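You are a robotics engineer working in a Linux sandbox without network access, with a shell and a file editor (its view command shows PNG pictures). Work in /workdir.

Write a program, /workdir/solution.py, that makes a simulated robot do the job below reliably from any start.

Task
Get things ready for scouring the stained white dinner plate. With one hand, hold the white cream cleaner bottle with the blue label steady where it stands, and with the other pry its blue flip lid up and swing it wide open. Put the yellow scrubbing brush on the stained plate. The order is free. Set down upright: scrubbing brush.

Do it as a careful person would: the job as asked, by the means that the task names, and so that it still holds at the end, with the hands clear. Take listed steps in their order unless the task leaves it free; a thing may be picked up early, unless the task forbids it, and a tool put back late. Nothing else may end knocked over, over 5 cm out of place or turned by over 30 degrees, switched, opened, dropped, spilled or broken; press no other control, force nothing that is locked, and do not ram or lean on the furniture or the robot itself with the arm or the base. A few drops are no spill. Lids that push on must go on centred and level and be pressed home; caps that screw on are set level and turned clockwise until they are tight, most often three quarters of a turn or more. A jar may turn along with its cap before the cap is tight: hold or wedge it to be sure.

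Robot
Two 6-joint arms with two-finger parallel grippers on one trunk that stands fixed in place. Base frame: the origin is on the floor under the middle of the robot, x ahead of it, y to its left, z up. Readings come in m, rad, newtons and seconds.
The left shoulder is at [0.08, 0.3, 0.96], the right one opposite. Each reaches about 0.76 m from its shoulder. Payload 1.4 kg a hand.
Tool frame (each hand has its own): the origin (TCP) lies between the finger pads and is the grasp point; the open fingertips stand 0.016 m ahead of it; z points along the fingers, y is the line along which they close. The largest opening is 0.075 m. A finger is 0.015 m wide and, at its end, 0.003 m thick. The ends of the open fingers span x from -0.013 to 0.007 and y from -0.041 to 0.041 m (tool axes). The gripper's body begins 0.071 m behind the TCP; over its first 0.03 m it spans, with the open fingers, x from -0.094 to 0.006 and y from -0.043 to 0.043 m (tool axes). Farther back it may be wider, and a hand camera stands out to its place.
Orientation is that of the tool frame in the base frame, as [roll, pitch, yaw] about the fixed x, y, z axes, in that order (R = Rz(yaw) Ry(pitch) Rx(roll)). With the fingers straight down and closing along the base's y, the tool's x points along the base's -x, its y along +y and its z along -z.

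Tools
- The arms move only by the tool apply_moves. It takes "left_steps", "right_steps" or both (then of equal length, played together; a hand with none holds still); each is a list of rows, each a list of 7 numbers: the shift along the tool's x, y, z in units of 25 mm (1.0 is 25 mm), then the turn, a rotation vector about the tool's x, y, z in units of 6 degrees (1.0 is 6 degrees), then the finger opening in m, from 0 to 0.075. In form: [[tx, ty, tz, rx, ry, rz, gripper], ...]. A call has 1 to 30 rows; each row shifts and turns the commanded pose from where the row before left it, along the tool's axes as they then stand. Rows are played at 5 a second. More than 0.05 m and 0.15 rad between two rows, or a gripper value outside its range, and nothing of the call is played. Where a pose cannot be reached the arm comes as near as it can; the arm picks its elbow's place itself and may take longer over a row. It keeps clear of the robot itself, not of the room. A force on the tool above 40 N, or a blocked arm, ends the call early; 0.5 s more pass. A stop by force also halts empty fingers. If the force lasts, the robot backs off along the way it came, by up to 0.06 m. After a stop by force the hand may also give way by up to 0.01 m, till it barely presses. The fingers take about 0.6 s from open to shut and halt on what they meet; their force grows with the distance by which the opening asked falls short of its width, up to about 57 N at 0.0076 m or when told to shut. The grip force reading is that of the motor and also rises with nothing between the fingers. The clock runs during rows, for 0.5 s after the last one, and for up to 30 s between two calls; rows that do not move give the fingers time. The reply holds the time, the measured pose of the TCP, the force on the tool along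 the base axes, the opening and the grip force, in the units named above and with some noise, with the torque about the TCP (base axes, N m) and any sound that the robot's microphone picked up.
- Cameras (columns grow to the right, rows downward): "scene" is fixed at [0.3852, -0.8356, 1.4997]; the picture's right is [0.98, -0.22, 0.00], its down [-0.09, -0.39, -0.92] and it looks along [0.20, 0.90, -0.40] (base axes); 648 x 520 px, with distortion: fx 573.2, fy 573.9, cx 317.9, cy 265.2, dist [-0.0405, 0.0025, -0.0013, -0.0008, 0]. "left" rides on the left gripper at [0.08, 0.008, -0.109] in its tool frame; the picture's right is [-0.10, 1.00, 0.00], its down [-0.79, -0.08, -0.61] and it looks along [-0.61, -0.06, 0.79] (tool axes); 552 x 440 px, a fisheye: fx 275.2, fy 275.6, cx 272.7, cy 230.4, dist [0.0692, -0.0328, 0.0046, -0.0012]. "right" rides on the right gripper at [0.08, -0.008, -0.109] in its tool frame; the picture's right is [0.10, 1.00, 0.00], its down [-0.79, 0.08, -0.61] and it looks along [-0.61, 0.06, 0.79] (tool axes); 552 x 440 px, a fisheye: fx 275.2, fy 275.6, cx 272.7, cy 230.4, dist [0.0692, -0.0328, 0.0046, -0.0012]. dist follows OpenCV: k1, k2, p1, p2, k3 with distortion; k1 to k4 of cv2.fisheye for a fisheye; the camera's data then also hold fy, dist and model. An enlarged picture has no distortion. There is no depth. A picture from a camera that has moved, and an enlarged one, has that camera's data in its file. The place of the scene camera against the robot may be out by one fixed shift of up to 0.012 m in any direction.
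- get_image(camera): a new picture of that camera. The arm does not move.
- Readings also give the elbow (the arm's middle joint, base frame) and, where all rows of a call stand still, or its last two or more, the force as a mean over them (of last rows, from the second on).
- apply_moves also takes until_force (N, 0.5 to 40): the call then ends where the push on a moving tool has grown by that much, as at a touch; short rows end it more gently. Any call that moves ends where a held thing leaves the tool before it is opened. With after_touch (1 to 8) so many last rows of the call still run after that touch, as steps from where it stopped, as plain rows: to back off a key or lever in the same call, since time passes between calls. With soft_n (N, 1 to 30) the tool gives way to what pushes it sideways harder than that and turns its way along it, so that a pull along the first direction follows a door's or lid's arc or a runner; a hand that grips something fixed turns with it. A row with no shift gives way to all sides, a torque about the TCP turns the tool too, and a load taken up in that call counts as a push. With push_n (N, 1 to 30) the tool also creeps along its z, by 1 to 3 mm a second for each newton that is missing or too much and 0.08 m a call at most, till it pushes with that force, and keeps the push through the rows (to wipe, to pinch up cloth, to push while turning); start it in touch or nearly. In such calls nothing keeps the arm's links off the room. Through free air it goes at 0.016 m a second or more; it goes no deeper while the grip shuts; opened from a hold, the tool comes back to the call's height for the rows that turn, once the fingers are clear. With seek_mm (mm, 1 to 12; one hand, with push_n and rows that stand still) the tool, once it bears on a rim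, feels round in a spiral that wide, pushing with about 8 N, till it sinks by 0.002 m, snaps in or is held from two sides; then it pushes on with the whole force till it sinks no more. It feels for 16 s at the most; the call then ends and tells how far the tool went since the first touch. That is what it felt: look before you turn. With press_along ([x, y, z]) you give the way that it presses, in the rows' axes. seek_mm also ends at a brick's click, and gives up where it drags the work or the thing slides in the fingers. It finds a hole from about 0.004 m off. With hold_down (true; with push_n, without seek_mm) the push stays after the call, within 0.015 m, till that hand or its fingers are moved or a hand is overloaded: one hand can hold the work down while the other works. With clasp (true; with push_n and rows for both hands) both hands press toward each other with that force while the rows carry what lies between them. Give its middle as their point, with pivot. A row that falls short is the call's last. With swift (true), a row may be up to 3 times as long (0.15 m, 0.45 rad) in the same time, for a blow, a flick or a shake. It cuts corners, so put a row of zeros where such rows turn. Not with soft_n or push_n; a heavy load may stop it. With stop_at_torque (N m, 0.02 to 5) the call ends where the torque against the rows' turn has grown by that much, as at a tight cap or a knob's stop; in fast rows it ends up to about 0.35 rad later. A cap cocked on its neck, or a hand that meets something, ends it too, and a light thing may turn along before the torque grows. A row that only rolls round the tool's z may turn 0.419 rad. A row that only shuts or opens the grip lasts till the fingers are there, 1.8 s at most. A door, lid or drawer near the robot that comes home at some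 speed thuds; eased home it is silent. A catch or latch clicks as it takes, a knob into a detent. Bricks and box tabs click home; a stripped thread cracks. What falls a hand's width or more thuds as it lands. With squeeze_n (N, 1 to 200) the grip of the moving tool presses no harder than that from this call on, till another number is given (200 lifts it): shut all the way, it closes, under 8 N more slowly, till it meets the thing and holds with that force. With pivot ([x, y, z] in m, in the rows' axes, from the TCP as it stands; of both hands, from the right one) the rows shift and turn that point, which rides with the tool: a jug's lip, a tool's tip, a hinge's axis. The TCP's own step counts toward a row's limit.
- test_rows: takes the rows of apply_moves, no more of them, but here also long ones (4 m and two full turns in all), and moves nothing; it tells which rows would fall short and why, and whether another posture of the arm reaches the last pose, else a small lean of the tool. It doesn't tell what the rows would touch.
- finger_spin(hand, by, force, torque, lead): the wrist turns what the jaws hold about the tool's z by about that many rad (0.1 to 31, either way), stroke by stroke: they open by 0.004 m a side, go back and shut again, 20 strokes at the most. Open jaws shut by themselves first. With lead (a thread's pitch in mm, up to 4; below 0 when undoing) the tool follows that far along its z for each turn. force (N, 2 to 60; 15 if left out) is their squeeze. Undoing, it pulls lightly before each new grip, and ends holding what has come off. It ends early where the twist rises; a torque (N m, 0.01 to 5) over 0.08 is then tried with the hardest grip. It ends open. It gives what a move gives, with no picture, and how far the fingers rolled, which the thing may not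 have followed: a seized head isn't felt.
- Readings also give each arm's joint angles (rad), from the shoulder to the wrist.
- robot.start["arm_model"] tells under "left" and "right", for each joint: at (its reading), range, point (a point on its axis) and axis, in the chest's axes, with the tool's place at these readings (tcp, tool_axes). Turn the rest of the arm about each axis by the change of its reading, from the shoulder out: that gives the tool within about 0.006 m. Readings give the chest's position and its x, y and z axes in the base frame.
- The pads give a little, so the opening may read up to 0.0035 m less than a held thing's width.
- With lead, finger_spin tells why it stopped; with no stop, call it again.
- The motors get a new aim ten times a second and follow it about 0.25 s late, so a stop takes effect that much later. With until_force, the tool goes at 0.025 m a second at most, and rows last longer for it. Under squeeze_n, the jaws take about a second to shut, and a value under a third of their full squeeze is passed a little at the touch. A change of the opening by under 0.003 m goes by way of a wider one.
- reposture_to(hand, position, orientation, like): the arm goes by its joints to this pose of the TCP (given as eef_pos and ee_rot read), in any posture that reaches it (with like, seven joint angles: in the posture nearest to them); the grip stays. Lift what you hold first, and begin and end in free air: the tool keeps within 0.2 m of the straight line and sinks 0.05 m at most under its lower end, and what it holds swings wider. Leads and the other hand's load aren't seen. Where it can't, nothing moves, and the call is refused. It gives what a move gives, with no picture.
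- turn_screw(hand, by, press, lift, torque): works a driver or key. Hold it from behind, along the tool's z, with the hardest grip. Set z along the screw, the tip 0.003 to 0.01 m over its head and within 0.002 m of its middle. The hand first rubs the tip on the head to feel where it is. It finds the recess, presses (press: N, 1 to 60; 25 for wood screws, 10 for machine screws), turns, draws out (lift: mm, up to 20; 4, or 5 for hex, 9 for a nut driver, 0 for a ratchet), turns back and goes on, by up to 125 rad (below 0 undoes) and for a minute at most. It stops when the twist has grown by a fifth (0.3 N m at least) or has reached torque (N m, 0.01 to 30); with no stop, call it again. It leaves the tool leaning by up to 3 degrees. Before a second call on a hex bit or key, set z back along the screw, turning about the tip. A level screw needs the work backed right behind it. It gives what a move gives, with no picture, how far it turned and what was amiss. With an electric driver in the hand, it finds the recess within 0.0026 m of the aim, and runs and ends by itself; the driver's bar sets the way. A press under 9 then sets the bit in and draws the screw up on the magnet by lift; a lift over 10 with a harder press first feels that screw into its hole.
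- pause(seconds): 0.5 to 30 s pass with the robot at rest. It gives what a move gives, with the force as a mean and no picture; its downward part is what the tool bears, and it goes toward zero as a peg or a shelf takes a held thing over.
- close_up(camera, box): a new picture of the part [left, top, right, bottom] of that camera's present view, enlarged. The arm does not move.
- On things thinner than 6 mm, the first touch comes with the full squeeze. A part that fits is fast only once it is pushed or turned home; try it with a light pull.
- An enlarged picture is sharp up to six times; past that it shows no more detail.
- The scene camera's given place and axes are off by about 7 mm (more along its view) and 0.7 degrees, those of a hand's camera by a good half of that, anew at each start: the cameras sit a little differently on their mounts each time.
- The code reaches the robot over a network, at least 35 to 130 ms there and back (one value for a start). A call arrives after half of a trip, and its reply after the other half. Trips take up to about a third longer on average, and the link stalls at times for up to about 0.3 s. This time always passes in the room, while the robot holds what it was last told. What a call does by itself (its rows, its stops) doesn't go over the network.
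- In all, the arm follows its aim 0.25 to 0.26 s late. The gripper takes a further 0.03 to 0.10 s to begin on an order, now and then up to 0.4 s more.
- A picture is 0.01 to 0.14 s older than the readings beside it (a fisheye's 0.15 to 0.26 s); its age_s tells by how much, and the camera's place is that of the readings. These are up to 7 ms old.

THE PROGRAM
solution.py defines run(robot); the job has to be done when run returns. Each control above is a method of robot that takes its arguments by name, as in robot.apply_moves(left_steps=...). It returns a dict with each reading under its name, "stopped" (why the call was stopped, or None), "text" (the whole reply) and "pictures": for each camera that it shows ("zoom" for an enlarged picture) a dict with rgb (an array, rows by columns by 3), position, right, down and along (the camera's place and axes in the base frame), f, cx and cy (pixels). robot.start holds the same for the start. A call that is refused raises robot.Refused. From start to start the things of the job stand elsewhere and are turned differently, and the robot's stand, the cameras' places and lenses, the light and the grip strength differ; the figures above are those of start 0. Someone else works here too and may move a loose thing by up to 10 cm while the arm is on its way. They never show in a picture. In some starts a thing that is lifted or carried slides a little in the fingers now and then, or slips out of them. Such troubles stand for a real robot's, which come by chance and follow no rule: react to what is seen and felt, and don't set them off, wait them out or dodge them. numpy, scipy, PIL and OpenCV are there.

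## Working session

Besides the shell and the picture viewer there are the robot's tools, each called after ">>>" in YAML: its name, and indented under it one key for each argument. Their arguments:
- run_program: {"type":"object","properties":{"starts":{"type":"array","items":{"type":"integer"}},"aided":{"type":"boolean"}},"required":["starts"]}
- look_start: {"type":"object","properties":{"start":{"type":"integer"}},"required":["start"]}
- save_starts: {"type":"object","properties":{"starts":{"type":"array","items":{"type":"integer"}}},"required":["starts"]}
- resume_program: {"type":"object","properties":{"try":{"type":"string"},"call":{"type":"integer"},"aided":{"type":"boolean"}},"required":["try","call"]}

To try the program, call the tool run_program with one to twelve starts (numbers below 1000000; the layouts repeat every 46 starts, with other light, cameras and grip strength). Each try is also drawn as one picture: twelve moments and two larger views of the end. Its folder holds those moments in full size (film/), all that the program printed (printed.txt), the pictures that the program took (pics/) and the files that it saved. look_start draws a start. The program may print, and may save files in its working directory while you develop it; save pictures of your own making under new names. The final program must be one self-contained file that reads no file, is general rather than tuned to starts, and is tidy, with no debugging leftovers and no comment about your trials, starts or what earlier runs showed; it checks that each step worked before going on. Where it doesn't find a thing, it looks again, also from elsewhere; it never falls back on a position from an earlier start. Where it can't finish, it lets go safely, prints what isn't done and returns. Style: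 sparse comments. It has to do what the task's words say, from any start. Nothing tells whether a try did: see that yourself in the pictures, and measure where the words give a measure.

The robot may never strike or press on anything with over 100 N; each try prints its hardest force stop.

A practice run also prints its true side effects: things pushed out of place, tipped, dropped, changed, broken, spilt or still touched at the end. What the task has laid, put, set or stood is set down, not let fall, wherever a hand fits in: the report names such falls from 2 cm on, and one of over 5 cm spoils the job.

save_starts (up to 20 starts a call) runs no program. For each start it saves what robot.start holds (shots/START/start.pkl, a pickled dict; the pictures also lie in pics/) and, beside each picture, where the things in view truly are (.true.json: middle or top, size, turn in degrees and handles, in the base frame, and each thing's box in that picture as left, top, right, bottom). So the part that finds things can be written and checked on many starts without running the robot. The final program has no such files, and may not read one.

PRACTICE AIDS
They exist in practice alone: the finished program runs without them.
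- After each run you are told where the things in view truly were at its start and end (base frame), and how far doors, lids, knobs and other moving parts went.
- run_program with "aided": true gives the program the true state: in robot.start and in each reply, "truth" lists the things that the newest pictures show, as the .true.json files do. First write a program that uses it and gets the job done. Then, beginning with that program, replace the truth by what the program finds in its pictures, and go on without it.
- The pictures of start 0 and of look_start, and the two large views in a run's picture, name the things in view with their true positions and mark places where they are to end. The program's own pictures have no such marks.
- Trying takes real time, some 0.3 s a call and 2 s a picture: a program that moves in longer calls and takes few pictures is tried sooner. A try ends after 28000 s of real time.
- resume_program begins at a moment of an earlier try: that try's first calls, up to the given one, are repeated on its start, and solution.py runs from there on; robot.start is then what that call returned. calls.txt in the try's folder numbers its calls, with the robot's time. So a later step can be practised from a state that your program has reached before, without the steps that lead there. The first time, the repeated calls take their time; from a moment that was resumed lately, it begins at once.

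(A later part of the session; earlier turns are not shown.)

>>> run_program:
  starts: [835,881,927,973,861,907,953,999,855,901,947,993]
  aided: true

```text
start 835: the program ran to its end; ended at 532 s after 349 calls; force stops 0; side effects: none; picture: runs/065_start835/film.png
truly, at the start (base frame, m): cream cleaner middle [0.62, 0.137, 1.003], turned -43.0 degrees; cream cleaner flip lid middle [0.62, 0.137, 1.11], turned to -0.0 degrees (shut 0.0, open 150.0); scrubbing brush middle [0.565, -0.057, 0.942], turned -62.0 degrees; dinner plate middle [0.805, -0.113, 0.912], turned -2.0 degrees; dishwasher power button middle [0.445, 0.23, 0.771], slid to -0.0 (shut 0.0, open 0.002); dishwasher program dial middle [0.436, 0.17, 0.777], turned to 0.0 degrees (shut 0.0, open 240.0); dishwasher start button middle [0.445, -0.11, 0.771], slid to -0.0 (shut 0.0, open 0.002); middle cupboard drawer middle [0.656, -0.436, 0.771], slid to 0.0 (shut 0.0, open 0.473)
truly, at the end (base frame, m): cream cleaner middle [0.615, 0.139, 1.003], turned -42.0 degrees; cream cleaner flip lid middle [0.641, 0.168, 1.114], turned to 149.8 degrees (shut 0.0, open 150.0); scrubbing brush middle [0.804, -0.112, 0.948], turned 14.0 degrees; dinner plate middle [0.804, -0.113, 0.912], turned -2.0 degrees; dishwasher program dial middle [0.436, 0.17, 0.777], turned to 0.0 degrees (shut 0.0, open 240.0)
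truly, parts that move: cream cleaner flip lid turns from 0 (shut) to 150 (open) degrees: -0 at the start, -0 to 149.8 on the way, 149.8 at the end; dishwasher power button slides from 0 (shut) to 2 (open) mm: -0 at the start, -0 to -0 on the way, -0 at the end; dishwasher program dial turns from 0 (shut) to 240 (open) degrees: 0 at the start, 0 to 0 on the way, 0 at the end; dishwasher start button slides from 0 (shut) to 2 (open) mm: -0 at the start, -0 to -0 on the way, -0 at the end; middle cupboard drawer slides from 0 (shut) to 473 (open) mm: 0 at the start, 0 to 0 on the way, 0 at the end

start 881: the program ran to its end; ended at 579 s after 380 calls; force stops 0; side effects: none; picture: runs/065_start881/film.png
truly, at the start (base frame, m): cream cleaner middle [0.62, 0.137, 1.003], turned -43.0 degrees; cream cleaner flip lid middle [0.62, 0.137, 1.11], turned to -0.0 degrees (shut 0.0, open 150.0); scrubbing brush middle [0.565, -0.057, 0.942], turned -62.0 degrees; dinner plate middle [0.805, -0.113, 0.912], turned -2.0 degrees; dishwasher power button middle [0.445, 0.23, 0.771], slid to -0.0 (shut 0.0, open 0.002); dishwasher program dial middle [0.436, 0.17, 0.777], turned to 0.0 degrees (shut 0.0, open 240.0); dishwasher start button middle [0.445, -0.11, 0.771], slid to -0.0 (shut 0.0, open 0.002); middle cupboard drawer middle [0.656, -0.436, 0.771], slid to 0.0 (shut 0.0, open 0.473)
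truly, at the end (base frame, m): cream cleaner middle [0.621, 0.137, 1.003], turned -44.0 degrees; cream cleaner flip lid middle [0.647, 0.164, 1.117], turned to 138.9 degrees (shut 0.0, open 150.0); scrubbing brush middle [0.804, -0.113, 0.948], turned 14.0 degrees; dinner plate middle [0.805, -0.113, 0.912], turned -2.0 degrees; dishwasher program dial middle [0.436, 0.17, 0.777], turned to 0.0 degrees (shut 0.0, open 240.0)
truly, parts that move: cream cleaner flip lid turns from 0 (shut) to 150 (open) degrees: -0 at the start, -0 to 138.9 on the way, 138.9 at the end; dishwasher power button slides from 0 (shut) to 2 (open) mm: -0 at the start, -0 to -0 on the way, -0 at the end; dishwasher program dial turns from 0 (shut) to 240 (open) degrees: 0 at the start, 0 to 0 on the way, 0 at the end; dishwasher start button slides from 0 (shut) to 2 (open) mm: -0 at the start, -0 to -0 on the way, -0 at the end; middle cupboard drawer slides from 0 (shut) to 473 (open) mm: 0 at the start, 0 to 0 on the way, 0 at the end

start 927: the program ran to its end; ended at 785 s after 501 calls; force stops 0; side effects: none; picture: runs/065_start927/film.png
truly, at the start (base frame, m): cream cleaner middle [0.62, 0.137, 1.003], turned -43.0 degrees; cream cleaner flip lid middle [0.62, 0.137, 1.11], turned to -0.0 degrees (shut 0.0, open 150.0); scrubbing brush middle [0.565, -0.057, 0.942], turned -62.0 degrees; dinner plate middle [0.805, -0.113, 0.912], turned -2.0 degrees; dishwasher power button middle [0.445, 0.23, 0.771], slid to -0.0 (shut 0.0, open 0.002); dishwasher program dial middle [0.436, 0.17, 0.777], turned to 0.0 degrees (shut 0.0, open 240.0); dishwasher start button middle [0.445, -0.11, 0.771], slid to -0.0 (shut 0.0, open 0.002); middle cupboard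 drawer middle [0.656, -0.436, 0.771], slid to 0.0 (shut 0.0, open 0.473)
truly, at the end (base frame, m): cream cleaner middle [0.62, 0.138, 1.003], turned -45.0 degrees; cream cleaner flip lid middle [0.648, 0.166, 1.114], turned to 147.4 degrees (shut 0.0, open 150.0); scrubbing brush middle [0.804, -0.113, 0.948], turned 14.0 degrees; dinner plate middle [0.805, -0.113, 0.912], turned -2.0 degrees; dishwasher program dial middle [0.436, 0.17, 0.777], turned to 0.0 degrees (shut 0.0, open 240.0)
truly, parts that move: cream cleaner flip lid turns from 0 (shut) to 150 (open) degrees: -0 at the start, -0 to 147.4 on the way, 147.4 at the end; dishwasher power button slides from 0 (shut) to 2 (open) mm: -0 at the start, -0 to -0 on the way, -0 at the end; dishwasher program dial turns from 0 (shut) to 240 (open) degrees: 0 at the start, 0 to 0 on the way, 0 at the end; dishwasher start button slides from 0 (shut) to 2 (open) mm: -0 at the start, -0 to -0 on the way, -0 at the end; middle cupboard drawer slides from 0 (shut) to 473 (open) mm: 0 at the start, 0 to 0 on the way, 0 at the end
the left hand was stopped: stopped in row 1 (left hand): the held thing left the tool; the commanded pose is now the measured one
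the left hand was stopped: stopped in row 1 (left hand): the held thing left the tool; the commanded pose is now the measured one

start 973: the program ran to its end; ended at 541 s after 341 calls; force stops 0; side effects: none; picture: runs/065_start973/film.png
truly, at the start (base frame, m): cream cleaner middle [0.62, 0.137, 1.003], turned -43.0 degrees; cream cleaner flip lid middle [0.62, 0.137, 1.11], turned to -0.0 degrees (shut 0.0, open 150.0); scrubbing brush middle [0.565, -0.057, 0.942], turned -62.0 degrees; dinner plate middle [0.805, -0.113, 0.912], turned -2.0 degrees; dishwasher power button middle [0.445, 0.23, 0.771], slid to -0.0 (shut 0.0, open 0.002); dishwasher program dial middle [0.436, 0.17, 0.777], turned to 0.0 degrees (shut 0.0, open 240.0); dishwasher start button middle [0.445, -0.11, 0.771], slid to -0.0 (shut 0.0, open 0.002); middle cupboard drawer middle [0.656, -0.436, 0.771], slid to 0.0 (shut 0.0, open 0.473)
truly, at the end (base frame, m): cream cleaner middle [0.618, 0.136, 1.003], turned -43.0 degrees; cream cleaner flip lid middle [0.645, 0.165, 1.115], turned to 146.2 degrees (shut 0.0, open 150.0); scrubbing brush middle [0.801, -0.111, 0.948], turned 33.0 degrees; dinner plate middle [0.805, -0.113, 0.912], turned -2.0 degrees; dishwasher program dial middle [0.436, 0.17, 0.777], turned to 0.0 degrees (shut 0.0, open 240.0)
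truly, parts that move: cream cleaner flip lid turns from 0 (shut) to 150 (open) degrees: -0 at the start, -0 to 146.2 on the way, 146.2 at the end; dishwasher power button slides from 0 (shut) to 2 (open) mm: -0 at the start, -0 to -0 on the way, -0 at the end; dishwasher program dial turns from 0 (shut) to 240 (open) degrees: 0 at the start, 0 to 0 on the way, 0 at the end; dishwasher start button slides from 0 (shut) to 2 (open) mm: -0 at the start, -0 to -0 on the way, -0 at the end; middle cupboard drawer slides from 0 (shut) to 473 (open) mm: 0 at the start, 0 to 0 on the way, 0 at the end

start 861: the program ran to its end; ended at 568 s after 377 calls; force stops 0; side effects: none; picture: runs/065_start861/film.png
truly, at the start (base frame, m): cream cleaner middle [0.526, 0.284, 1.003], turned -25.0 degrees; cream cleaner flip lid middle [0.526, 0.284, 1.11], turned to -0.0 degrees (shut 0.0, open 150.0); scrubbing brush middle [0.506, -0.146, 0.942], turned 130.0 degrees; dinner plate middle [0.752, -0.087, 0.912], turned 87.0 degrees; dishwasher power button middle [0.395, 0.28, 0.771], slid to -0.0 (shut 0.0, open 0.002); dishwasher program dial middle [0.386, 0.22, 0.777], turned to 0.0 degrees (shut 0.0, open 240.0); dishwasher start button middle [0.395, -0.06, 0.771], slid to -0.0 (shut 0.0, open 0.002); middle cupboard drawer middle [0.606, -0.386, 0.771], slid to 0.0 (shut 0.0, open 0.473); teaspoon middle [0.65, -0.55, 0.907], turned -90.0 degrees
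truly, at the end (base frame, m): cream cleaner middle [0.515, 0.274, 1.003], turned -25.0 degrees; cream cleaner flip lid middle [0.532, 0.309, 1.115], turned to 144.2 degrees (shut 0.0, open 150.0); scrubbing brush middle [0.749, -0.085, 0.948], turned -164.0 degrees; dinner plate middle [0.752, -0.087, 0.912], turned 87.0 degrees; dishwasher program dial middle [0.386, 0.22, 0.777], turned to 0.0 degrees (shut 0.0, open 240.0)
truly, parts that move: cream cleaner flip lid turns from 0 (shut) to 150 (open) degrees: -0 at the start, -0 to 144.2 on the way, 144.2 at the end; dishwasher power button slides from 0 (shut) to 2 (open) mm: -0 at the start, -0 to -0 on the way, -0 at the end; dishwasher program dial turns from 0 (shut) to 240 (open) degrees: 0 at the start, 0 to 0 on the way, 0 at the end; dishwasher start button slides from 0 (shut) to 2 (open) mm: -0 at the start, -0 to -0 on the way, -0 at the end; middle cupboard drawer slides from 0 (shut) to 473 (open) mm: 0 at the start, 0 to 0 on the way, 0 at the end
the right hand was stopped: stopped in row 1 (right hand): the held thing left the tool; the commanded pose is now the measured one
the right hand was stopped: stopped in row 1 (right hand): the held thing left the tool; the commanded pose is now the measured one
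the brush or the plate is out of reach
the right hand was stopped: stopped in row 1 (right hand): the held thing left the tool; the commanded pose is now the measured one

start 907: the program ran to its end; ended at 310 s after 203 calls; force stops 0; side effects: none; picture: runs/065_start907/film.png
truly, at the start (base frame, m): cream cleaner middle [0.526, 0.284, 1.003], turned -25.0 degrees; cream cleaner flip lid middle [0.526, 0.284, 1.11], turned to -0.0 degrees (shut 0.0, open 150.0); scrubbing brush middle [0.506, -0.146, 0.942], turned 130.0 degrees; dinner plate middle [0.752, -0.087, 0.912], turned 87.0 degrees; dishwasher power button middle [0.395, 0.28, 0.771], slid to -0.0 (shut 0.0, open 0.002); dishwasher program dial middle [0.386, 0.22, 0.777], turned to 0.0 degrees (shut 0.0, open 240.0); dishwasher start button middle [0.395, -0.06, 0.771], slid to -0.0 (shut 0.0, open 0.002); middle cupboard drawer middle [0.606, -0.386, 0.771], slid to 0.0 (shut 0.0, open 0.473); teaspoon middle [0.65, -0.55, 0.907], turned -90.0 degrees
truly, at the end (base frame, m): cream cleaner middle [0.513, 0.274, 1.003], turned -23.0 degrees; cream cleaner flip lid middle [0.528, 0.31, 1.115], turned to 144.9 degrees (shut 0.0, open 150.0); scrubbing brush middle [0.749, -0.09, 0.948], turned -176.0 degrees; dinner plate middle [0.752, -0.087, 0.912], turned 87.0 degrees; dishwasher program dial middle [0.386, 0.22, 0.777], turned to 0.0 degrees (shut 0.0, open 240.0)
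truly, parts that move: cream cleaner flip lid turns from 0 (shut) to 150 (open) degrees: -0 at the start, -0 to 144.9 on the way, 144.9 at the end; dishwasher power button slides from 0 (shut) to 2 (open) mm: -0 at the start, -0 to -0 on the way, -0 at the end; dishwasher program dial turns from 0 (shut) to 240 (open) degrees: 0 at the start, 0 to 0 on the way, 0 at the end; dishwasher start button slides from 0 (shut) to 2 (open) mm: -0 at the start, -0 to -0 on the way, -0 at the end; middle cupboard drawer slides from 0 (shut) to 473 (open) mm: 0 at the start, 0 to 0 on the way, 0 at the end

start 953: the program ran to its end; ended at 290 s after 188 calls; force stops 0; side effects: none; picture: runs/065_start953/film.png
truly, at the start (base frame, m): cream cleaner middle [0.526, 0.284, 1.003], turned -25.0 degrees; cream cleaner flip lid middle [0.526, 0.284, 1.11], turned to -0.0 degrees (shut 0.0, open 150.0); scrubbing brush middle [0.506, -0.146, 0.942], turned 130.0 degrees; dinner plate middle [0.752, -0.087, 0.912], turned 87.0 degrees; dishwasher power button middle [0.395, 0.28, 0.771], slid to -0.0 (shut 0.0, open 0.002); dishwasher program dial middle [0.386, 0.22, 0.777], turned to 0.0 degrees (shut 0.0, open 240.0); dishwasher start button middle [0.395, -0.06, 0.771], slid to -0.0 (shut 0.0, open 0.002); middle cupboard drawer middle [0.606, -0.386, 0.771], slid to 0.0 (shut 0.0, open 0.473); teaspoon middle [0.65, -0.55, 0.907], turned -90.0 degrees
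truly, at the end (base frame, m): cream cleaner middle [0.525, 0.284, 1.003], turned -26.0 degrees; cream cleaner flip lid middle [0.542, 0.318, 1.116], turned to 141.5 degrees (shut 0.0, open 150.0); scrubbing brush middle [0.748, -0.089, 0.948], turned -174.0 degrees; dinner plate middle [0.752, -0.087, 0.912], turned 87.0 degrees; dishwasher program dial middle [0.386, 0.22, 0.777], turned to 0.0 degrees (shut 0.0, open 240.0)
truly, parts that move: cream cleaner flip lid turns from 0 (shut) to 150 (open) degrees: -0 at the start, -0 to 141.5 on the way, 141.5 at the end; dishwasher power button slides from 0 (shut) to 2 (open) mm: -0 at the start, -0 to -0 on the way, -0 at the end; dishwasher program dial turns from 0 (shut) to 240 (open) degrees: 0 at the start, 0 to 0 on the way, 0 at the end; dishwasher start button slides from 0 (shut) to 2 (open) mm: -0 at the start, -0 to -0 on the way, -0 at the end; middle cupboard drawer slides from 0 (shut) to 473 (open) mm: 0 at the start, 0 to 0 on the way, 0 at the end

start 999: the program ran to its end; ended at 305 s after 196 calls; force stops 0; side effects: none; picture: runs/065_start999/film.png
truly, at the start (base frame, m): cream cleaner middle [0.526, 0.284, 1.003], turned -25.0 degrees; cream cleaner flip lid middle [0.526, 0.284, 1.11], turned to -0.0 degrees (shut 0.0, open 150.0); scrubbing brush middle [0.506, -0.146, 0.942], turned 130.0 degrees; dinner plate middle [0.752, -0.087, 0.912], turned 87.0 degrees; dishwasher power button middle [0.395, 0.28, 0.771], slid to -0.0 (shut 0.0, open 0.002); dishwasher program dial middle [0.386, 0.22, 0.777], turned to 0.0 degrees (shut 0.0, open 240.0); dishwasher start button middle [0.395, -0.06, 0.771], slid to -0.0 (shut 0.0, open 0.002); middle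 cupboard drawer middle [0.606, -0.386, 0.771], slid to 0.0 (shut 0.0, open 0.473); teaspoon middle [0.65, -0.55, 0.907], turned -90.0 degrees
truly, at the end (base frame, m): cream cleaner middle [0.526, 0.284, 1.003], turned -26.0 degrees; cream cleaner flip lid middle [0.543, 0.318, 1.117], turned to 138.4 degrees (shut 0.0, open 150.0); scrubbing brush middle [0.748, -0.089, 0.948], turned -175.0 degrees; dinner plate middle [0.752, -0.087, 0.912], turned 87.0 degrees; dishwasher program dial middle [0.386, 0.22, 0.777], turned to 0.0 degrees (shut 0.0, open 240.0)
truly, parts that move: cream cleaner flip lid turns from 0 (shut) to 150 (open) degrees: -0 at the start, -0 to 138.4 on the way, 138.4 at the end; dishwasher power button slides from 0 (shut) to 2 (open) mm: -0 at the start, -0 to -0 on the way, -0 at the end; dishwasher program dial turns from 0 (shut) to 240 (open) degrees: 0 at the start, 0 to 0 on the way, 0 at the end; dishwasher start button slides from 0 (shut) to 2 (open) mm: -0 at the start, -0 to -0 on the way, -0 at the end; middle cupboard drawer slides from 0 (shut) to 473 (open) mm: 0 at the start, 0 to 0 on the way, 0 at the end; pull nozzle slides from 0 (shut) to 4 (open) mm: -0 at the start, -0 to -0 on the way, -0 at the end

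start 855: the program ran to its end; ended at 651 s after 395 calls; force stops 0; side effects: none; picture: runs/065_start855/film.png
truly, at the start (base frame, m): cream cleaner middle [0.632, 0.268, 1.003], turned -62.0 degrees; cream cleaner flip lid middle [0.632, 0.268, 1.11], turned to -0.0 degrees (shut 0.0, open 150.0); scrubbing brush middle [0.573, -0.041, 0.942], turned -93.0 degrees; dinner plate middle [0.803, -0.082, 0.912], turned 86.0 degrees; dishwasher power button middle [0.445, 0.23, 0.771], slid to -0.0 (shut 0.0, open 0.002); dishwasher program dial middle [0.436, 0.17, 0.777], turned to 0.0 degrees (shut 0.0, open 240.0); dishwasher start button middle [0.445, -0.11, 0.771], slid to -0.0 (shut 0.0, open 0.002); middle cupboard drawer middle [0.656, -0.436, 0.771], slid to 0.0 (shut 0.0, open 0.473)
truly, at the end (base frame, m): cream cleaner middle [0.628, 0.267, 1.003], turned -62.0 degrees; cream cleaner flip lid middle [0.663, 0.285, 1.114], turned to 150.0 degrees (shut 0.0, open 150.0); scrubbing brush middle [0.8, -0.082, 0.948], turned -168.0 degrees; dinner plate middle [0.803, -0.082, 0.912], turned 86.0 degrees; dishwasher program dial middle [0.436, 0.17, 0.777], turned to 0.0 degrees (shut 0.0, open 240.0)
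truly, parts that move: cream cleaner flip lid turns from 0 (shut) to 150 (open) degrees: -0 at the start, -0 to 150 on the way, 150 at the end; dishwasher power button slides from 0 (shut) to 2 (open) mm: -0 at the start, -0 to -0 on the way, -0 at the end; dishwasher program dial turns from 0 (shut) to 240 (open) degrees: 0 at the start, 0 to 0 on the way, 0 at the end; dishwasher start button slides from 0 (shut) to 2 (open) mm: -0 at the start, -0 to -0 on the way, -0 at the end; middle cupboard drawer slides from 0 (shut) to 473 (open) mm: 0 at the start, 0 to 0 on the way, 0 at the end; pull nozzle slides from 0 (shut) to 4 (open) mm: -0 at the start, -0 to -0 on the way, -0 at the end; plug ring turns from 0 (shut) to 100 (open) degrees: -0 at the start, -0 to -0 on the way, -0 at the end

start 901: the program ran to its end; ended at 686 s after 442 calls; force stops 0; side effects: none; picture: runs/065_start901/film.png
truly, at the start (base frame, m): cream cleaner middle [0.632, 0.268, 1.003], turned -62.0 degrees; cream cleaner flip lid middle [0.632, 0.268, 1.11], turned to -0.0 degrees (shut 0.0, open 150.0); scrubbing brush middle [0.573, -0.041, 0.942], turned -93.0 degrees; dinner plate middle [0.803, -0.082, 0.912], turned 86.0 degrees; dishwasher power button middle [0.445, 0.23, 0.771], slid to -0.0 (shut 0.0, open 0.002); dishwasher program dial middle [0.436, 0.17, 0.777], turned to 0.0 degrees (shut 0.0, open 240.0); dishwasher start button middle [0.445, -0.11, 0.771], slid to -0.0 (shut 0.0, open 0.002); middle cupboard drawer middle [0.656, -0.436, 0.771], slid to 0.0 (shut 0.0, open 0.473)
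truly, at the end (base frame, m): cream cleaner middle [0.62, 0.252, 1.003], turned -62.0 degrees; cream cleaner flip lid middle [0.653, 0.269, 1.118], turned to 136.0 degrees (shut 0.0, open 150.0); scrubbing brush middle [0.801, -0.082, 0.948], turned -164.0 degrees; dinner plate middle [0.803, -0.082, 0.912], turned 86.0 degrees; dishwasher program dial middle [0.436, 0.17, 0.777], turned to 0.0 degrees (shut 0.0, open 240.0)
truly, parts that move: cream cleaner flip lid turns from 0 (shut) to 150 (open) degrees: -0 at the start, -0 to 136 on the way, 136 at the end; dishwasher power button slides from 0 (shut) to 2 (open) mm: -0 at the start, -0 to -0 on the way, -0 at the end; dishwasher program dial turns from 0 (shut) to 240 (open) degrees: 0 at the start, 0 to 0 on the way, 0 at the end; dishwasher start button slides from 0 (shut) to 2 (open) mm: -0 at the start, -0 to -0 on the way, -0 at the end; middle cupboard drawer slides from 0 (shut) to 473 (open) mm: 0 at the start, 0 to 0 on the way, 0 at the end; pull nozzle slides from 0 (shut) to 4 (open) mm: -0 at the start, -0 to -0 on the way, -0 at the end
the bottle is too far for the right hand
the bottle is too far for the right hand

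start 947: the program ran to its end; ended at 562 s after 355 calls; force stops 0; side effects: none; picture: runs/065_start947/film.png
truly, at the start (base frame, m): cream cleaner middle [0.632, 0.268, 1.003], turned -62.0 degrees; cream cleaner flip lid middle [0.632, 0.268, 1.11], turned to -0.0 degrees (shut 0.0, open 150.0); scrubbing brush middle [0.573, -0.041, 0.942], turned -93.0 degrees; dinner plate middle [0.803, -0.082, 0.912], turned 86.0 degrees; dishwasher power button middle [0.445, 0.23, 0.771], slid to -0.0 (shut 0.0, open 0.002); dishwasher program dial middle [0.436, 0.17, 0.777], turned to 0.0 degrees (shut 0.0, open 240.0); dishwasher start button middle [0.445, -0.11, 0.771], slid to -0.0 (shut 0.0, open 0.002); middle cupboard drawer middle [0.656, -0.436, 0.771], slid to 0.0 (shut 0.0, open 0.473)
truly, at the end (base frame, m): cream cleaner middle [0.625, 0.259, 1.003], turned -63.0 degrees; cream cleaner flip lid middle [0.66, 0.277, 1.114], turned to 149.1 degrees (shut 0.0, open 150.0); scrubbing brush middle [0.792, -0.096, 0.955], turned -152.0 degrees; dinner plate middle [0.803, -0.082, 0.912], turned 86.0 degrees; dishwasher program dial middle [0.436, 0.17, 0.777], turned to 0.0 degrees (shut 0.0, open 240.0)
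truly, parts that move: cream cleaner flip lid turns from 0 (shut) to 150 (open) degrees: -0 at the start, -0 to 149.1 on the way, 149.1 at the end; dishwasher power button slides from 0 (shut) to 2 (open) mm: -0 at the start, -0 to -0 on the way, -0 at the end; dishwasher program dial turns from 0 (shut) to 240 (open) degrees: 0 at the start, 0 to 0 on the way, 0 at the end; dishwasher start button slides from 0 (shut) to 2 (open) mm: -0 at the start, -0 to -0 on the way, -0 at the end; middle cupboard drawer slides from 0 (shut) to 473 (open) mm: 0 at the start, 0 to 0 on the way, 0 at the end; pull nozzle slides from 0 (shut) to 4 (open) mm: -0 at the start, -0 to -0 on the way, -0 at the end

start 993: the program ran to its end; ended at 616 s after 410 calls; force stops 0; side effects: none; picture: runs/065_start993/film.png
truly, at the start (base frame, m): cream cleaner middle [0.632, 0.268, 1.003], turned -62.0 degrees; cream cleaner flip lid middle [0.632, 0.268, 1.11], turned to -0.0 degrees (shut 0.0, open 150.0); scrubbing brush middle [0.573, -0.041, 0.942], turned -93.0 degrees; dinner plate middle [0.803, -0.082, 0.912], turned 86.0 degrees; dishwasher power button middle [0.445, 0.23, 0.771], slid to -0.0 (shut 0.0, open 0.002); dishwasher program dial middle [0.436, 0.17, 0.777], turned to 0.0 degrees (shut 0.0, open 240.0); dishwasher start button middle [0.445, -0.11, 0.771], slid to -0.0 (shut 0.0, open 0.002); middle cupboard drawer middle [0.656, -0.436, 0.771], slid to 0.0 (shut 0.0, open 0.473)
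truly, at the end (base frame, m): cream cleaner middle [0.626, 0.258, 1.003], turned -62.0 degrees; cream cleaner flip lid middle [0.661, 0.277, 1.114], turned to 150.0 degrees (shut 0.0, open 150.0); scrubbing brush middle [0.801, -0.085, 0.948], turned -146.0 degrees; dinner plate middle [0.803, -0.082, 0.912], turned 86.0 degrees; dishwasher program dial middle [0.436, 0.17, 0.777], turned to 0.0 degrees (shut 0.0, open 240.0)
truly, parts that move: cream cleaner flip lid turns from 0 (shut) to 150 (open) degrees: -0 at the start, -0 to 150 on the way, 150 at the end; dishwasher power button slides from 0 (shut) to 2 (open) mm: -0 at the start, -0 to -0 on the way, -0 at the end; dishwasher program dial turns from 0 (shut) to 240 (open) degrees: 0 at the start, 0 to 0 on the way, 0 at the end; dishwasher start button slides from 0 (shut) to 2 (open) mm: -0 at the start, -0 to -0 on the way, -0 at the end; middle cupboard drawer slides from 0 (shut) to 473 (open) mm: 0 at the start, 0 to 0 on the way, 0 at the end; pull nozzle slides from 0 (shut) to 4 (open) mm: -0 at the start, -0 to -0 on the way, -0 at the end; plug ring turns from 0 (shut) to 100 (open) degrees: -0 at the start, -0 to -0 on the way, -0 at the end
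```

```bash
cd /workdir; for d in runs/065_*; do echo "== $d"; grep -E "plan hold|  hold|Bottle.* S 0.04|^\*|slide" $d/dbg.txt | awk '/Bottle/{t=$0; sub(/.*true/,"true",t); if(t!=last){print; last=t}; next}{print}' | cut -c1-170; done
```

```text
== runs/065_start835
fit02 c14 Bottle q0.79 [617 149 1102|1.5 -0.3 318.8|-0] true [620 137 1106|0.0 0.0 -43.0|-0] S 0.04
  slide [10.7 -0.1  2.6] [0.5 0.7 0.1]
plan hold 17.9 -1 h108 t-26 r0 z-34
  hold right spare 38.8 seen-known [ -4. -14.  20.] open 0.0469 [ 0.4 -0.5 -0.6] [-0.1  0.1 -0.2]
fit75 c346 Bottle q0.79 [614 154 1101|1.1 -0.1 319.1|149] true [615 139 1106|0.0 0.0 -42.0|150] S 0.04
== runs/065_start855
fit02 c14 Bottle q0.70 [628 283 1105|0.8 0.3 298.5|-0] true [632 268 1106|0.0 0.0 -62.0|-0] S 0.04
  slide [ 3.3 -1.9  2.4] [ 0.2  0.7 -0.3]
plan hold 30.0
plan hold 30.0
plan hold 30.0
plan hold 30.0
plan hold 15.7 -1 h108 t-26 r0 z-34
  hold left spare 62.6 seen-known [ -2. -18.   6.] open 0.0453 [0.4 1.2 0.4] [-0.3  0.1 -0.1]
  slide [-0.2  2.9 -0.6] [-1.1  0.5  0.5]
fit29 c153 Bottle q0.71 [595 251 1104|0.8 0.3 299.8|-0] true [599 237 1106|0.0 0.0 -60.0|-0] S 0.04
plan hold 21.8 -1 h108 t-26 r0 z-34
  hold right spare -0.1 seen-known [ 21. -10.   9.] open 0.0396 [-4.5  1.2 -5.2] [ 0.1 -0.5  0.6]
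fit91 c355 Bottle q0.73 [597 247 1105|1.0 0.4 299.4|152] true [600 237 1106|0.0 0.0 -61.0|150] S 0.04
  hold left spare 105.6 seen-known [ -2. -13.   6.] open 0.0453 [1.  1.3 0.7] [-0.2  0.1  0. ]
  slide [-1.  -2.2  1.5] [ 0.8 -0.3 -1.2]
fit101 c392 Bottle q0.73 [625 282 1104|0.4 0.3 297.0|149] true [628 267 1106|0.0 0.0 -62.0|150] S 0.04
== runs/065_start861
fit02 c14 Bottle q0.81 [524 318 1114|-0.5 0.7 -25.1|0] true [526 284 1106|0.0 0.0 -25.0|-0] S 0.04
* the right hand was stopped: stopped in row 1 (right hand): the held thing left the tool; the commanded pose is now the measured one
* the right hand was stopped: stopped in row 1 (right hand): the held thing left the tool; the commanded pose is now the measured one
* the brush or the plate is out of reach
* the right hand was stopped: stopped in row 1 (right hand): the held thing left the tool; the commanded pose is now the measured one
plan hold 30.0
plan hold 16.8 -1 h96 t-26 r0 z-34
  hold left spare 236.4 seen-known [ -3. -37.  11.] open 0.0452 [ 0.2 -1.1 -0.1] [ 0.1  0.1 -0.1]
  slide [ 0.2  2.8 -1.4] [-0.9 -0.   0.8]
fit62 c261 Bottle q0.81 [514 307 1114|-0.7 0.8 -24.4|-0] true [515 273 1106|0.0 0.0 -24.0|-0] S 0.04
plan hold 26.3 -1 h96 t-26 r0 z-34
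  hold right spare 33.2 seen-known [ -8. -34.  19.] open 0.039 [-8.9  1.   3. ] [ 0.1 -1.4 -0.3]
fit90 c374 Bottle q0.76 [514 309 1114|-0.7 0.8 334.2|150] true [515 274 1106|0.0 0.0 -25.0|144] S 0.04
== runs/065_start881
fit02 c14 Bottle q0.80 [618 143 1101|0.7 0.3 317.9|-0] true [620 137 1106|0.0 0.0 -43.0|-0] S 0.04
  slide [9.4 0.5 3.9] [-0.   0.8 -0.3]
plan hold 18.2 -1 h108 t-26 r0 z-34
  hold right spare 43.4 seen-known [ -4. -12.  14.] open 0.0398 [-8.3  0.7  2.5] [-0.7 -1.6 -1.1]
fit83 c377 Bottle q0.82 [619 145 1101|0.5 0.4 316.0|143] true [621 137 1106|0.0 0.0 -44.0|139] S 0.04
== runs/065_start901
fit02 c14 Bottle q0.88 [627 256 1102|-0.5 0.3 301.0|-0] true [632 268 1106|0.0 0.0 -62.0|-0] S 0.04
  slide [12.3  0.4 -0.3] [-0.3  0.7 -0.1]
plan hold 30.0
plan hold 30.0
plan hold 17.0 -1 h108 t-26 r0 z-34
  hold left spare 53.5 seen-known [ 1. 12.  7.] open 0.0453 [ 2.2 -0.  -0.2] [-0.   0.1 -0.2]
  slide [ 0.3  3.  -2.5] [-1.5  0.8  0.4]
fit29 c156 Bottle q0.88 [608 240 1102|-0.4 0.2 302.3|-0] true [612 252 1106|0.0 0.0 -60.0|-0] S 0.04
plan hold 25.6 -1 h108 t-26 r0 z-34
* the bottle is too far for the right hand
plan hold 25.8 -1 h108 t-26 r0 z-34
plan hold 13.4 -1 h120 t-26 r0 z-34
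  hold left spare 79.0 seen-known [-0. 12.  7.] open 0.0453 [-0.5  0.7 -0.6] [-0.1  0.2 -0.1]
  slide [ 0.4  4.3 -3.5] [-1.5  0.6  1.1]
fit47 c226 Bottle q0.88 [597 233 1102|-0.4 0.2 303.6|-0] true [602 245 1106|0.0 0.0 -59.0|-0] S 0.04
plan hold 14.7 -1 h108 t-26 r0 z-34
* the bottle is too far for the right hand
plan hold 14.7 -1 h108 t-26 r0 z-34
plan hold 12.6 -1 h120 t-26 r0 z-34
  hold left spare 96.3 seen-known [ 1. 10.  7.] open 0.0453 [ 0.4  1.4 -0.2] [ 0.1 -0.4  0.7]
  slide [ 0.3  5.1 -2.3] [-1.4  0.7  0.6]
fit65 c292 Bottle q0.89 [588 226 1103|-0.4 0.3 304.8|-0] true [592 238 1106|0.0 0.0 -58.0|-0] S 0.04
plan hold 13.1 -1 h120 t-26 r0 z-34
  hold right spare -0.7 seen-known [21. 13.  1.] open 0.0444 [-5.4  1.2 -5.1] [ 0.2 -0.2 -0.3]
fit93 c402 Bottle q0.82 [590 236 1109|-0.8 0.8 304.3|144] true [588 239 1106|0.0 0.0 -57.0|136] S 0.04
  hold left spare 118.9 seen-known [-7.  3.  7.] open 0.0453 [-0.2  0.4 -0.2] [0.3 0.2 0.1]
  slide [-1.2 -5.2  1.1] [ 1.3 -0.8 -0.7]
fit103 c439 Bottle q0.83 [619 244 1105|-0.5 0.8 299.9|138] true [620 252 1106|0.0 0.0 -62.0|136] S 0.04
== runs/065_start907
fit02 c14 Bottle q0.79 [530 294 1100|0.9 0.0 336.1|0] true [526 284 1106|0.0 0.0 -25.0|-0] S 0.04
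plan hold 30.0
plan hold 15.9 -1 h96 t-26 r0 z-34
  hold left spare 235.2 seen-known [-10. -14.  11.] open 0.0452 [ 0.1 -0.8 -0.1] [-0.  -0.1 -0.1]
  slide [ 0.   3.6 -1.1] [-1.2  0.1  0.6]
fit21 c99 Bottle q0.80 [518 283 1100|1.0 0.0 -22.5|0] true [515 274 1106|0.0 0.0 -24.0|-0] S 0.04
plan hold 16.2 -1 h96 t-26 r0 z-34
  hold right spare 30.6 seen-known [-11.  -9.  18.] open 0.0526 [-0.8  0.4  0.8] [-0.2  0.   0.3]
fit47 c200 Bottle q0.80 [517 288 1098|0.5 0.2 338.1|147] true [513 274 1106|0.0 0.0 -23.0|145] S 0.04
== runs/065_start927
fit02 c14 Bottle q0.80 [624 139 1101|0.9 0.0 318.9|-0] true [620 137 1106|0.0 0.0 -43.0|-0] S 0.04
* the left hand was stopped: stopped in row 1 (left hand): the held thing left the tool; the commanded pose is now the measured one
* the left hand was stopped: stopped in row 1 (left hand): the held thing left the tool; the commanded pose is now the measured one
  slide [8.4 1.7 3.4] [-0.8  1.  -0.3]
plan hold 18.7 -1 h108 t-26 r0 z-34
  hold right spare 34.1 seen-known [-9. -5. 20.] open 0.0507 [ 2.4  0.7 -1.8] [-0.4  0.4  0.2]
fit118 c498 Bottle q0.80 [626 143 1099|0.6 0.1 316.9|147] true [620 138 1106|0.0 0.0 -45.0|147] S 0.04
== runs/065_start947
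fit02 c14 Bottle q0.79 [633 270 1103|1.0 -0.3 299.8|-0] true [632 268 1106|0.0 0.0 -62.0|-0] S 0.04
  slide [ 3.1 -1.4  0.2] [ 0.   0.5 -0.2]
plan hold 30.0
plan hold 30.0
plan hold 30.0
plan hold 22.2 -1 h108 t-26 r0 z-34
plan hold 14.6 -1 h108 t-26 r0 z-34
  hold left spare 51.4 seen-known [-6. -2.  6.] open 0.0452 [-0.6  0.4 -0.2] [-0.2  0.3  0.4]
  slide [-0.5  1.   1.4] [-1.5  0.1  1.2]
fit29 c148 Bottle q0.80 [602 238 1102|1.0 -0.2 301.4|-0] true [601 236 1106|0.0 0.0 -60.0|-0] S 0.04
plan hold 16.6 -1 h108 t-26 r0 z-34
  hold right spare 4.7 seen-known [15. -1.  1.] open 0.0394 [-8.5  2.  -0.3] [-0.  -1.7 -0.3]
fit66 c309 Bottle q0.81 [602 243 1101|0.8 -0.0 300.0|149] true [599 239 1106|0.0 0.0 -61.0|149] S 0.04
  hold left spare 91.3 seen-known [-7. -5.  7.] open 0.0452 [-0.7  0.7 -0.5] [-0.3 -0.   0.2]
  slide [-0.8 -3.2  1.6] [ 1.4 -0.5 -1.3]
fit76 c352 Bottle q0.80 [625 257 1104|1.4 -0.4 298.4|151] true [625 259 1106|0.0 0.0 -63.0|149] S 0.04
== runs/065_start953
fit02 c14 Bottle q0.88 [536 273 1100|-0.9 -0.6 -21.0|-0] true [526 284 1106|0.0 0.0 -25.0|-0] S 0.04
plan hold 23.2 -1 h96 t-26 r0 z-34
  hold right spare 17.9 seen-known [-19.   9.  19.] open 0.039 [-10.1   1.2   2.9] [-0.2 -1.6 -0.6]
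fit45 c185 Bottle q0.81 [538 287 1106|-1.2 -0.1 335.0|147] true [525 284 1106|0.0 0.0 -26.0|142] S 0.04
== runs/065_start973
fit02 c14 Bottle q0.81 [623 165 1100|0.3 -0.3 318.0|0] true [620 137 1106|0.0 0.0 -43.0|-0] S 0.04
plan hold 17.8 -1 h108 t-26 r0 z-34
  hold right spare 37.4 seen-known [ -9. -33.  19.] open 0.0449 [-1.1  0.8 -0.2] [-0.4 -0.   0.1]
fit80 c338 Bottle q0.82 [621 162 1101|0.4 -0.3 317.1|149] true [618 136 1106|0.0 0.0 -43.0|146] S 0.04
== runs/065_start993
fit02 c14 Bottle q0.81 [640 282 1101|0.7 -0.5 298.3|0] true [632 268 1106|0.0 0.0 -62.0|-0] S 0.04
  slide [ 1.5 -1.  -0.4] [ 0.6  0.1 -0.1]
  slide [5.  1.8 2.1] [ 0.1 -0.5 -0.7]
plan hold 30.0
plan hold 30.0
plan hold 30.0
plan hold 30.0
plan hold 28.4 -1 h108 t-26 r0 z-34
plan hold 14.9 -1 h108 t-26 r0 z-34
  hold left spare 57.3 seen-known [-11. -14.   7.] open 0.0454 [-0.  -0.4  0.3] [ 0.  -0.3  0.2]
  slide [ 0.4  4.9 -2.5] [-1.4  0.6  0.5]
fit37 c188 Bottle q0.81 [601 246 1101|0.8 -0.6 299.6|0] true [594 232 1106|0.0 0.0 -60.0|-0] S 0.04
plan hold 22.9 -1 h108 t-26 r0 z-34
  hold right spare 14.9 seen-known [  7. -13.  -0.] open 0.0394 [-9.   0.7  1.7] [-0.2 -2.1 -0.6]
fit82 c372 Bottle q0.81 [601 252 1099|0.4 -0.3 298.1|149] true [593 235 1106|0.0 0.0 -62.0|150] S 0.04
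  hold left spare 119.7 seen-known [ -9. -18.   7.] open 0.0466 [-0.6 -1.5  0.3] [ 0.6 -0.1 -0.2]
  slide [-1.3 -5.2  2.5] [ 1.5 -0.5 -0.8]
fit92 c407 Bottle q0.82 [635 276 1100|0.4 -0.4 297.8|150] true [626 258 1106|0.0 0.0 -62.0|150] S 0.04
== runs/065_start999
fit02 c14 Bottle q0.82 [534 270 1106|-1.7 0.4 335.6|-0] true [526 284 1106|0.0 0.0 -25.0|-0] S 0.04
plan hold 16.5 -1 h96 t-26 r0 z-34
  hold right spare 17.1 seen-known [-14.  14.  19.] open 0.0393 [-9.   1.9  3.4] [-0.4 -1.7 -0.2]
fit43 c193 Bottle q0.85 [534 270 1106|-1.6 0.4 335.2|147] true [526 284 1106|0.0 0.0 -26.0|138] S 0.04
```

```bash
cd /workdir && grep -vE "settle|Plate|Cap" runs/065_start861/dbg.txt | head -90 | cut -c1-170
```

```text
  mount left [-3.5  2.4  1.3]
  mount right [ 0.5  0.8 -0.7]
fit02 c14 Bottle q0.81 [524 318 1114|-0.5 0.7 -25.1|0] true [526 284 1106|0.0 0.0 -25.0|-0] S 0.04
fit03 c16 Brush q0.95 [495 -122 899|1.3 -0.2 129.0|-0] true [506 -146 900|0.0 0.0 130.0] S 0.04
plan brush 6.2 -1 h-161 t24 r36 w60 [722 -72 911|0.0 0.0 169.0|0]
fit04 c19 Brush q0.96 [495 -121 900|1.1 -0.1 129.1|-0] true [506 -146 900|0.0 0.0 130.0] S 0.11
fit05 c21 Brush q0.96 [495 -121 900|1.1 -0.0 129.1|-0] true [506 -146 900|0.0 0.0 130.0] S 0.11
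fit06 c22 Brush q0.96 [511 -141 913|0.4 -2.7 130.2|-0] true [506 -146 900|0.0 0.0 130.0] H 0.05
fit07 c27 Brush q0.90 [508 -143 913|0.1 -2.5 129.6|-0] true [506 -146 900|0.0 0.0 130.0] H 0.015
fit08 c32 Brush q0.87 [507 -143 911|0.4 -2.4 128.9|-0] true [506 -146 900|0.0 0.0 130.0] H 0.015
  c37 jaws right (0, 200) 0.0225 [-0.8  2.8  0.1] [-0.3 -0.1  0.9]
c39 apply_moves stopped in row 1 (right hand): the held thing left the tool; the commanded pose is now the measured one []
* the right hand was stopped: stopped in row 1 (right hand): the held thing left the tool; the commanded pose is now the measured one
fit10 c46 Bottle q0.80 [524 318 1114|-0.5 0.7 334.7|0] true [526 284 1106|0.0 0.0 -25.0|-0] S 0.04
fit11 c48 Brush q0.96 [486 -136 899|1.5 -0.2 131.6|-0] true [497 -161 900|0.0 0.0 133.0] S 0.04
plan brush 4.6 -1 h-169 t23 r24 w60 [722 -72 911|0.0 0.0 179.0|0]
fit12 c51 Brush q0.95 [486 -136 900|1.2 -0.1 131.8|-0] true [497 -161 900|0.0 0.0 133.0] S 0.11
fit13 c53 Brush q0.95 [486 -136 900|1.2 -0.0 131.7|-0] true [497 -161 900|0.0 0.0 133.0] S 0.11
fit14 c54 Brush q0.96 [503 -155 912|0.4 -3.1 133.3|-0] true [497 -161 900|0.0 0.0 133.0] H 0.05
fit15 c59 Brush q0.87 [500 -157 912|0.5 -2.5 132.2|-0] true [497 -161 900|0.0 0.0 133.0] H 0.015
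fit16 c62 Brush q0.88 [499 -157 911|0.7 -2.6 132.4|-0] true [497 -161 900|0.0 0.0 133.0] H 0.015
  c65 jaws right (0, 200) 0.0255 [-0.4 -0.1  0.4] [ 0.1 -0.1  0. ]
c67 apply_moves stopped in row 1 (right hand): the held thing left the tool; the commanded pose is now the measured one []
* the right hand was stopped: stopped in row 1 (right hand): the held thing left the tool; the commanded pose is now the measured one
fit18 c74 Bottle q0.81 [524 318 1114|-0.5 0.7 -25.2|-0] true [526 284 1106|0.0 0.0 -25.0|-0] S 0.04
fit19 c76 Brush q0.95 [482 -138 899|1.4 -0.2 129.4|-0] true [494 -163 900|0.0 0.0 131.0] S 0.04
plan brush 5.8 -1 h-167 t27 r24 w60 [713 -75 911|0.0 0.0 189.0|0]
fit20 c79 Brush q0.96 [482 -139 899|1.1 -0.1 129.6|-0] true [494 -163 900|0.0 0.0 131.0] S 0.11
fit21 c81 Brush q0.96 [482 -138 899|1.1 -0.0 129.5|-0] true [494 -163 900|0.0 0.0 131.0] S 0.11
fit22 c82 Brush q0.96 [501 -158 912|0.0 -2.9 131.0|-0] true [494 -163 900|0.0 0.0 131.0] H 0.05
fit23 c87 Brush q0.88 [499 -161 913|-0.4 -2.5 130.2|0] true [494 -163 900|0.0 0.0 131.0] H 0.015
fit24 c92 Brush q0.87 [496 -161 911|0.2 -2.6 129.9|-0] true [494 -163 900|0.0 0.0 131.0] H 0.015
  c97 jaws right (0, 200) 0.0255 [-0.1  0.1  0.1] [-0.1  0.   0. ]
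  carry [-13, -1, 4, 3, -6, -2, 1, 1, 0]
fit26 c112 Brush q0.90 [707 -87 954|-21.4 -4.0 190.6|0] true [714 -90 945|24.0 0.0 -170.0] S 0.05
  lower 6 [-4.9  2.7  2.2] [-0.6 -1.3 -0.1] 0.022
fit28 c127 Bottle q0.80 [524 318 1114|-0.5 0.7 -25.2|-0] true [526 284 1106|0.0 0.0 -25.0|-0] S 0.04
fit29 c129 Brush q0.62 [721 -101 885|-5.7 -2.2 192.9|0] true [730 -73 902|27.0 0.0 -170.0] S 0.04
fit30 c129 Brush q0.74 [724 -71 918|2.3 3.2 169.9|105] true [730 -73 902|27.0 0.0 -170.0] S 0.04
fit31 c129 Brush q0.69 [720 -68 920|1.0 4.3 24.3|-105] true [730 -73 902|27.0 0.0 -170.0] S 0.04
fit32 c129 Brush q0.75 [729 -45 916|-8.3 3.8 1.6|80] true [730 -73 902|27.0 0.0 -170.0] S 0.04
fit33 c129 Brush q0.87 [716 -39 919|-3.8 6.2 175.5|-80] true [730 -73 902|27.0 0.0 -170.0] S 0.04
plan right inf
* the brush or the plate is out of reach
fit35 c133 Bottle q0.80 [524 318 1114|-0.5 0.7 334.5|-0] true [526 284 1106|0.0 0.0 -25.0|-0] S 0.04
fit36 c135 Brush q0.97 [722 -78 912|-25.7 -3.0 190.9|0] true [730 -73 902|27.0 0.0 -170.0] S 0.04
plan brush 2.4 -1 h180 t20 r0 w60 [731 -69 911|0.0 0.0 199.0|0]
fit37 c138 Brush q0.97 [722 -78 912|-25.8 -3.4 191.2|0] true [730 -73 902|27.0 0.0 -170.0] S 0.11
fit38 c140 Brush q0.97 [722 -78 912|-25.9 -3.2 191.1|0] true [730 -73 902|27.0 0.0 -170.0] S 0.11
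fit39 c141 Brush q0.91 [733 -86 932|-26.4 -5.3 189.2|0] true [730 -73 902|27.0 0.0 -170.0] H 0.05
fit40 c146 Brush q0.83 [732 -88 930|-25.6 -4.4 188.1|0] true [730 -73 902|27.0 0.0 -170.0] H 0.015
fit41 c153 Brush q0.83 [732 -86 930|-26.0 -4.7 188.7|0] true [730 -73 902|27.0 0.0 -170.0] H 0.015
  c156 jaws right (0, 200) 0.0255 [ 0.  -0.2 -0.9] [-0.3  0.3 -0.2]
c158 apply_moves stopped in row 1 (right hand): the held thing left the tool; the commanded pose is now the measured one []
* the right hand was stopped: stopped in row 1 (right hand): the held thing left the tool; the commanded pose is now the measured one
fit43 c165 Bottle q0.80 [524 318 1114|-0.5 0.7 -25.2|-0] true [526 284 1106|0.0 0.0 -25.0|-0] S 0.04
fit44 c167 Brush q0.95 [709 -57 910|1.6 5.3 187.6|-0] true [723 -77 905|6.0 0.0 -174.0] S 0.04
plan brush 2.2 -1 h180 t20 r0 w60 [731 -69 911|0.0 0.0 199.0|0]
fit45 c170 Brush q0.96 [709 -57 910|1.7 5.4 187.6|-0] true [723 -77 905|6.0 0.0 -174.0] S 0.11
fit46 c172 Brush q0.95 [709 -58 910|1.7 5.4 187.5|-0] true [723 -77 905|6.0 0.0 -174.0] S 0.11
fit47 c173 Brush q0.93 [725 -72 928|0.3 3.9 184.6|-0] true [723 -77 905|6.0 0.0 -174.0] H 0.05
fit48 c180 Brush q0.82 [724 -73 927|0.8 4.1 183.9|-0] true [723 -77 905|6.0 0.0 -174.0] H 0.015
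fit49 c185 Brush q0.80 [722 -71 927|0.6 3.7 185.1|-0] true [723 -77 905|6.0 0.0 -174.0] H 0.015
  c192 jaws right (0, 200) 0.0255 [ 0.7 -0.   0.4] [-0.  0. -0.]
  carry [-7, -10, -6, -3, -8, -5, -4, -6, -3]
fit51 c207 Brush q0.85 [716 -60 954|-1.8 2.9 197.9|0] true [729 -77 951|4.0 0.0 -162.0] S 0.05
  lower 7 [-5.4 -0.3  3.9] [ 0.  -2.3  0.1] 0.0253
fit53 c225 Bottle q0.80 [524 318 1114|-0.5 0.7 334.5|-0] true [526 284 1106|0.0 0.0 -25.0|-0] S 0.04
fit54 c227 Brush q0.95 [738 -63 903|2.1 0.1 197.4|-0] true [749 -85 906|0.0 0.0 -164.0] S 0.04
plan hold 30.0
plan hold 16.8 -1 h96 t-26 r0 z-34
fit55 c230 Bottle q0.79 [523 315 1113|-0.3 0.6 334.7|-0] true [526 284 1106|0.0 0.0 -25.0|-0] S 0.11
fit56 c232 Bottle q0.80 [523 315 1112|-0.3 0.6 334.7|-0] true [526 284 1106|0.0 0.0 -25.0|-0] S 0.11
fit57 c233 Bottle q0.78 [522 282 1114|4.0 -2.2 334.6|-0] true [526 284 1106|0.0 0.0 -25.0|-0] H 0.05
fit58 c240 Bottle q0.80 [523 279 1117|3.9 -2.0 335.0|-0] true [526 284 1106|0.0 0.0 -25.0|-0] H 0.015
fit59 c243 Bottle q0.76 [523 281 1117|3.5 -2.2 335.1|-0] true [526 284 1106|0.0 0.0 -25.0|-0] H 0.015
fit60 c246 Bottle q0.61 [521 281 1116|3.0 -2.9 334.8|-0] true [526 284 1106|0.0 0.0 -25.0|-0] H 0.01
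  c249 jaws left (0, 40) 0.0452 [-0.2 -1.5  0.2] [ 0.3 -0.1 -0.1]
  hold left spare 236.4 seen-known [ -3. -37.  11.] open 0.0452 [ 0.2 -1.1 -0.1] [ 0.1  0.1 -0.1]
  slide [ 0.2  2.8 -1.4] [-0.9 -0.   0.8]
fit62 c261 Bottle q0.81 [514 307 1114|-0.7 0.8 -24.4|-0] true [515 273 1106|0.0 0.0 -24.0|-0] S 0.04
fit63 c263 Brush q0.95 [738 -64 903|2.1 0.2 197.2|-0] true [749 -85 906|0.0 0.0 -164.0] S 0.04
plan hold 26.3 -1 h96 t-26 r0 z-34
fit64 c266 Bottle q0.81 [512 304 1112|-0.5 0.6 -24.8|-0] true [515 273 1106|0.0 0.0 -24.0|-0] S 0.11
fit65 c268 Bottle q0.83 [513 306 1114|-0.6 0.8 -24.3|0] true [515 273 1106|0.0 0.0 -24.0|-0] S 0.11
fit66 c269 Bottle q0.71 [506 276 1124|1.5 0.4 -24.3|-0] true [515 273 1106|0.0 0.0 -24.0|-0] H 0.05
fit67 c276 Bottle q0.80 [507 273 1125|1.9 0.2 -24.5|0] true [515 273 1106|0.0 0.0 -24.0|-0] H 0.015
fit68 c281 Bottle q0.57 [507 273 1124|2.0 0.3 -24.9|0] true [515 273 1106|0.0 0.0 -24.0|-0] H 0.015
fit69 c288 Bottle q0.48 [505 273 1124|2.3 0.4 -24.8|-0] true [515 273 1106|0.0 0.0 -24.0|-0] H 0.01
  c293 jaws right (0, 40) 0.039 [-8.2 -0.7  2.3] [ 0.2 -1.4 -0.3]
```

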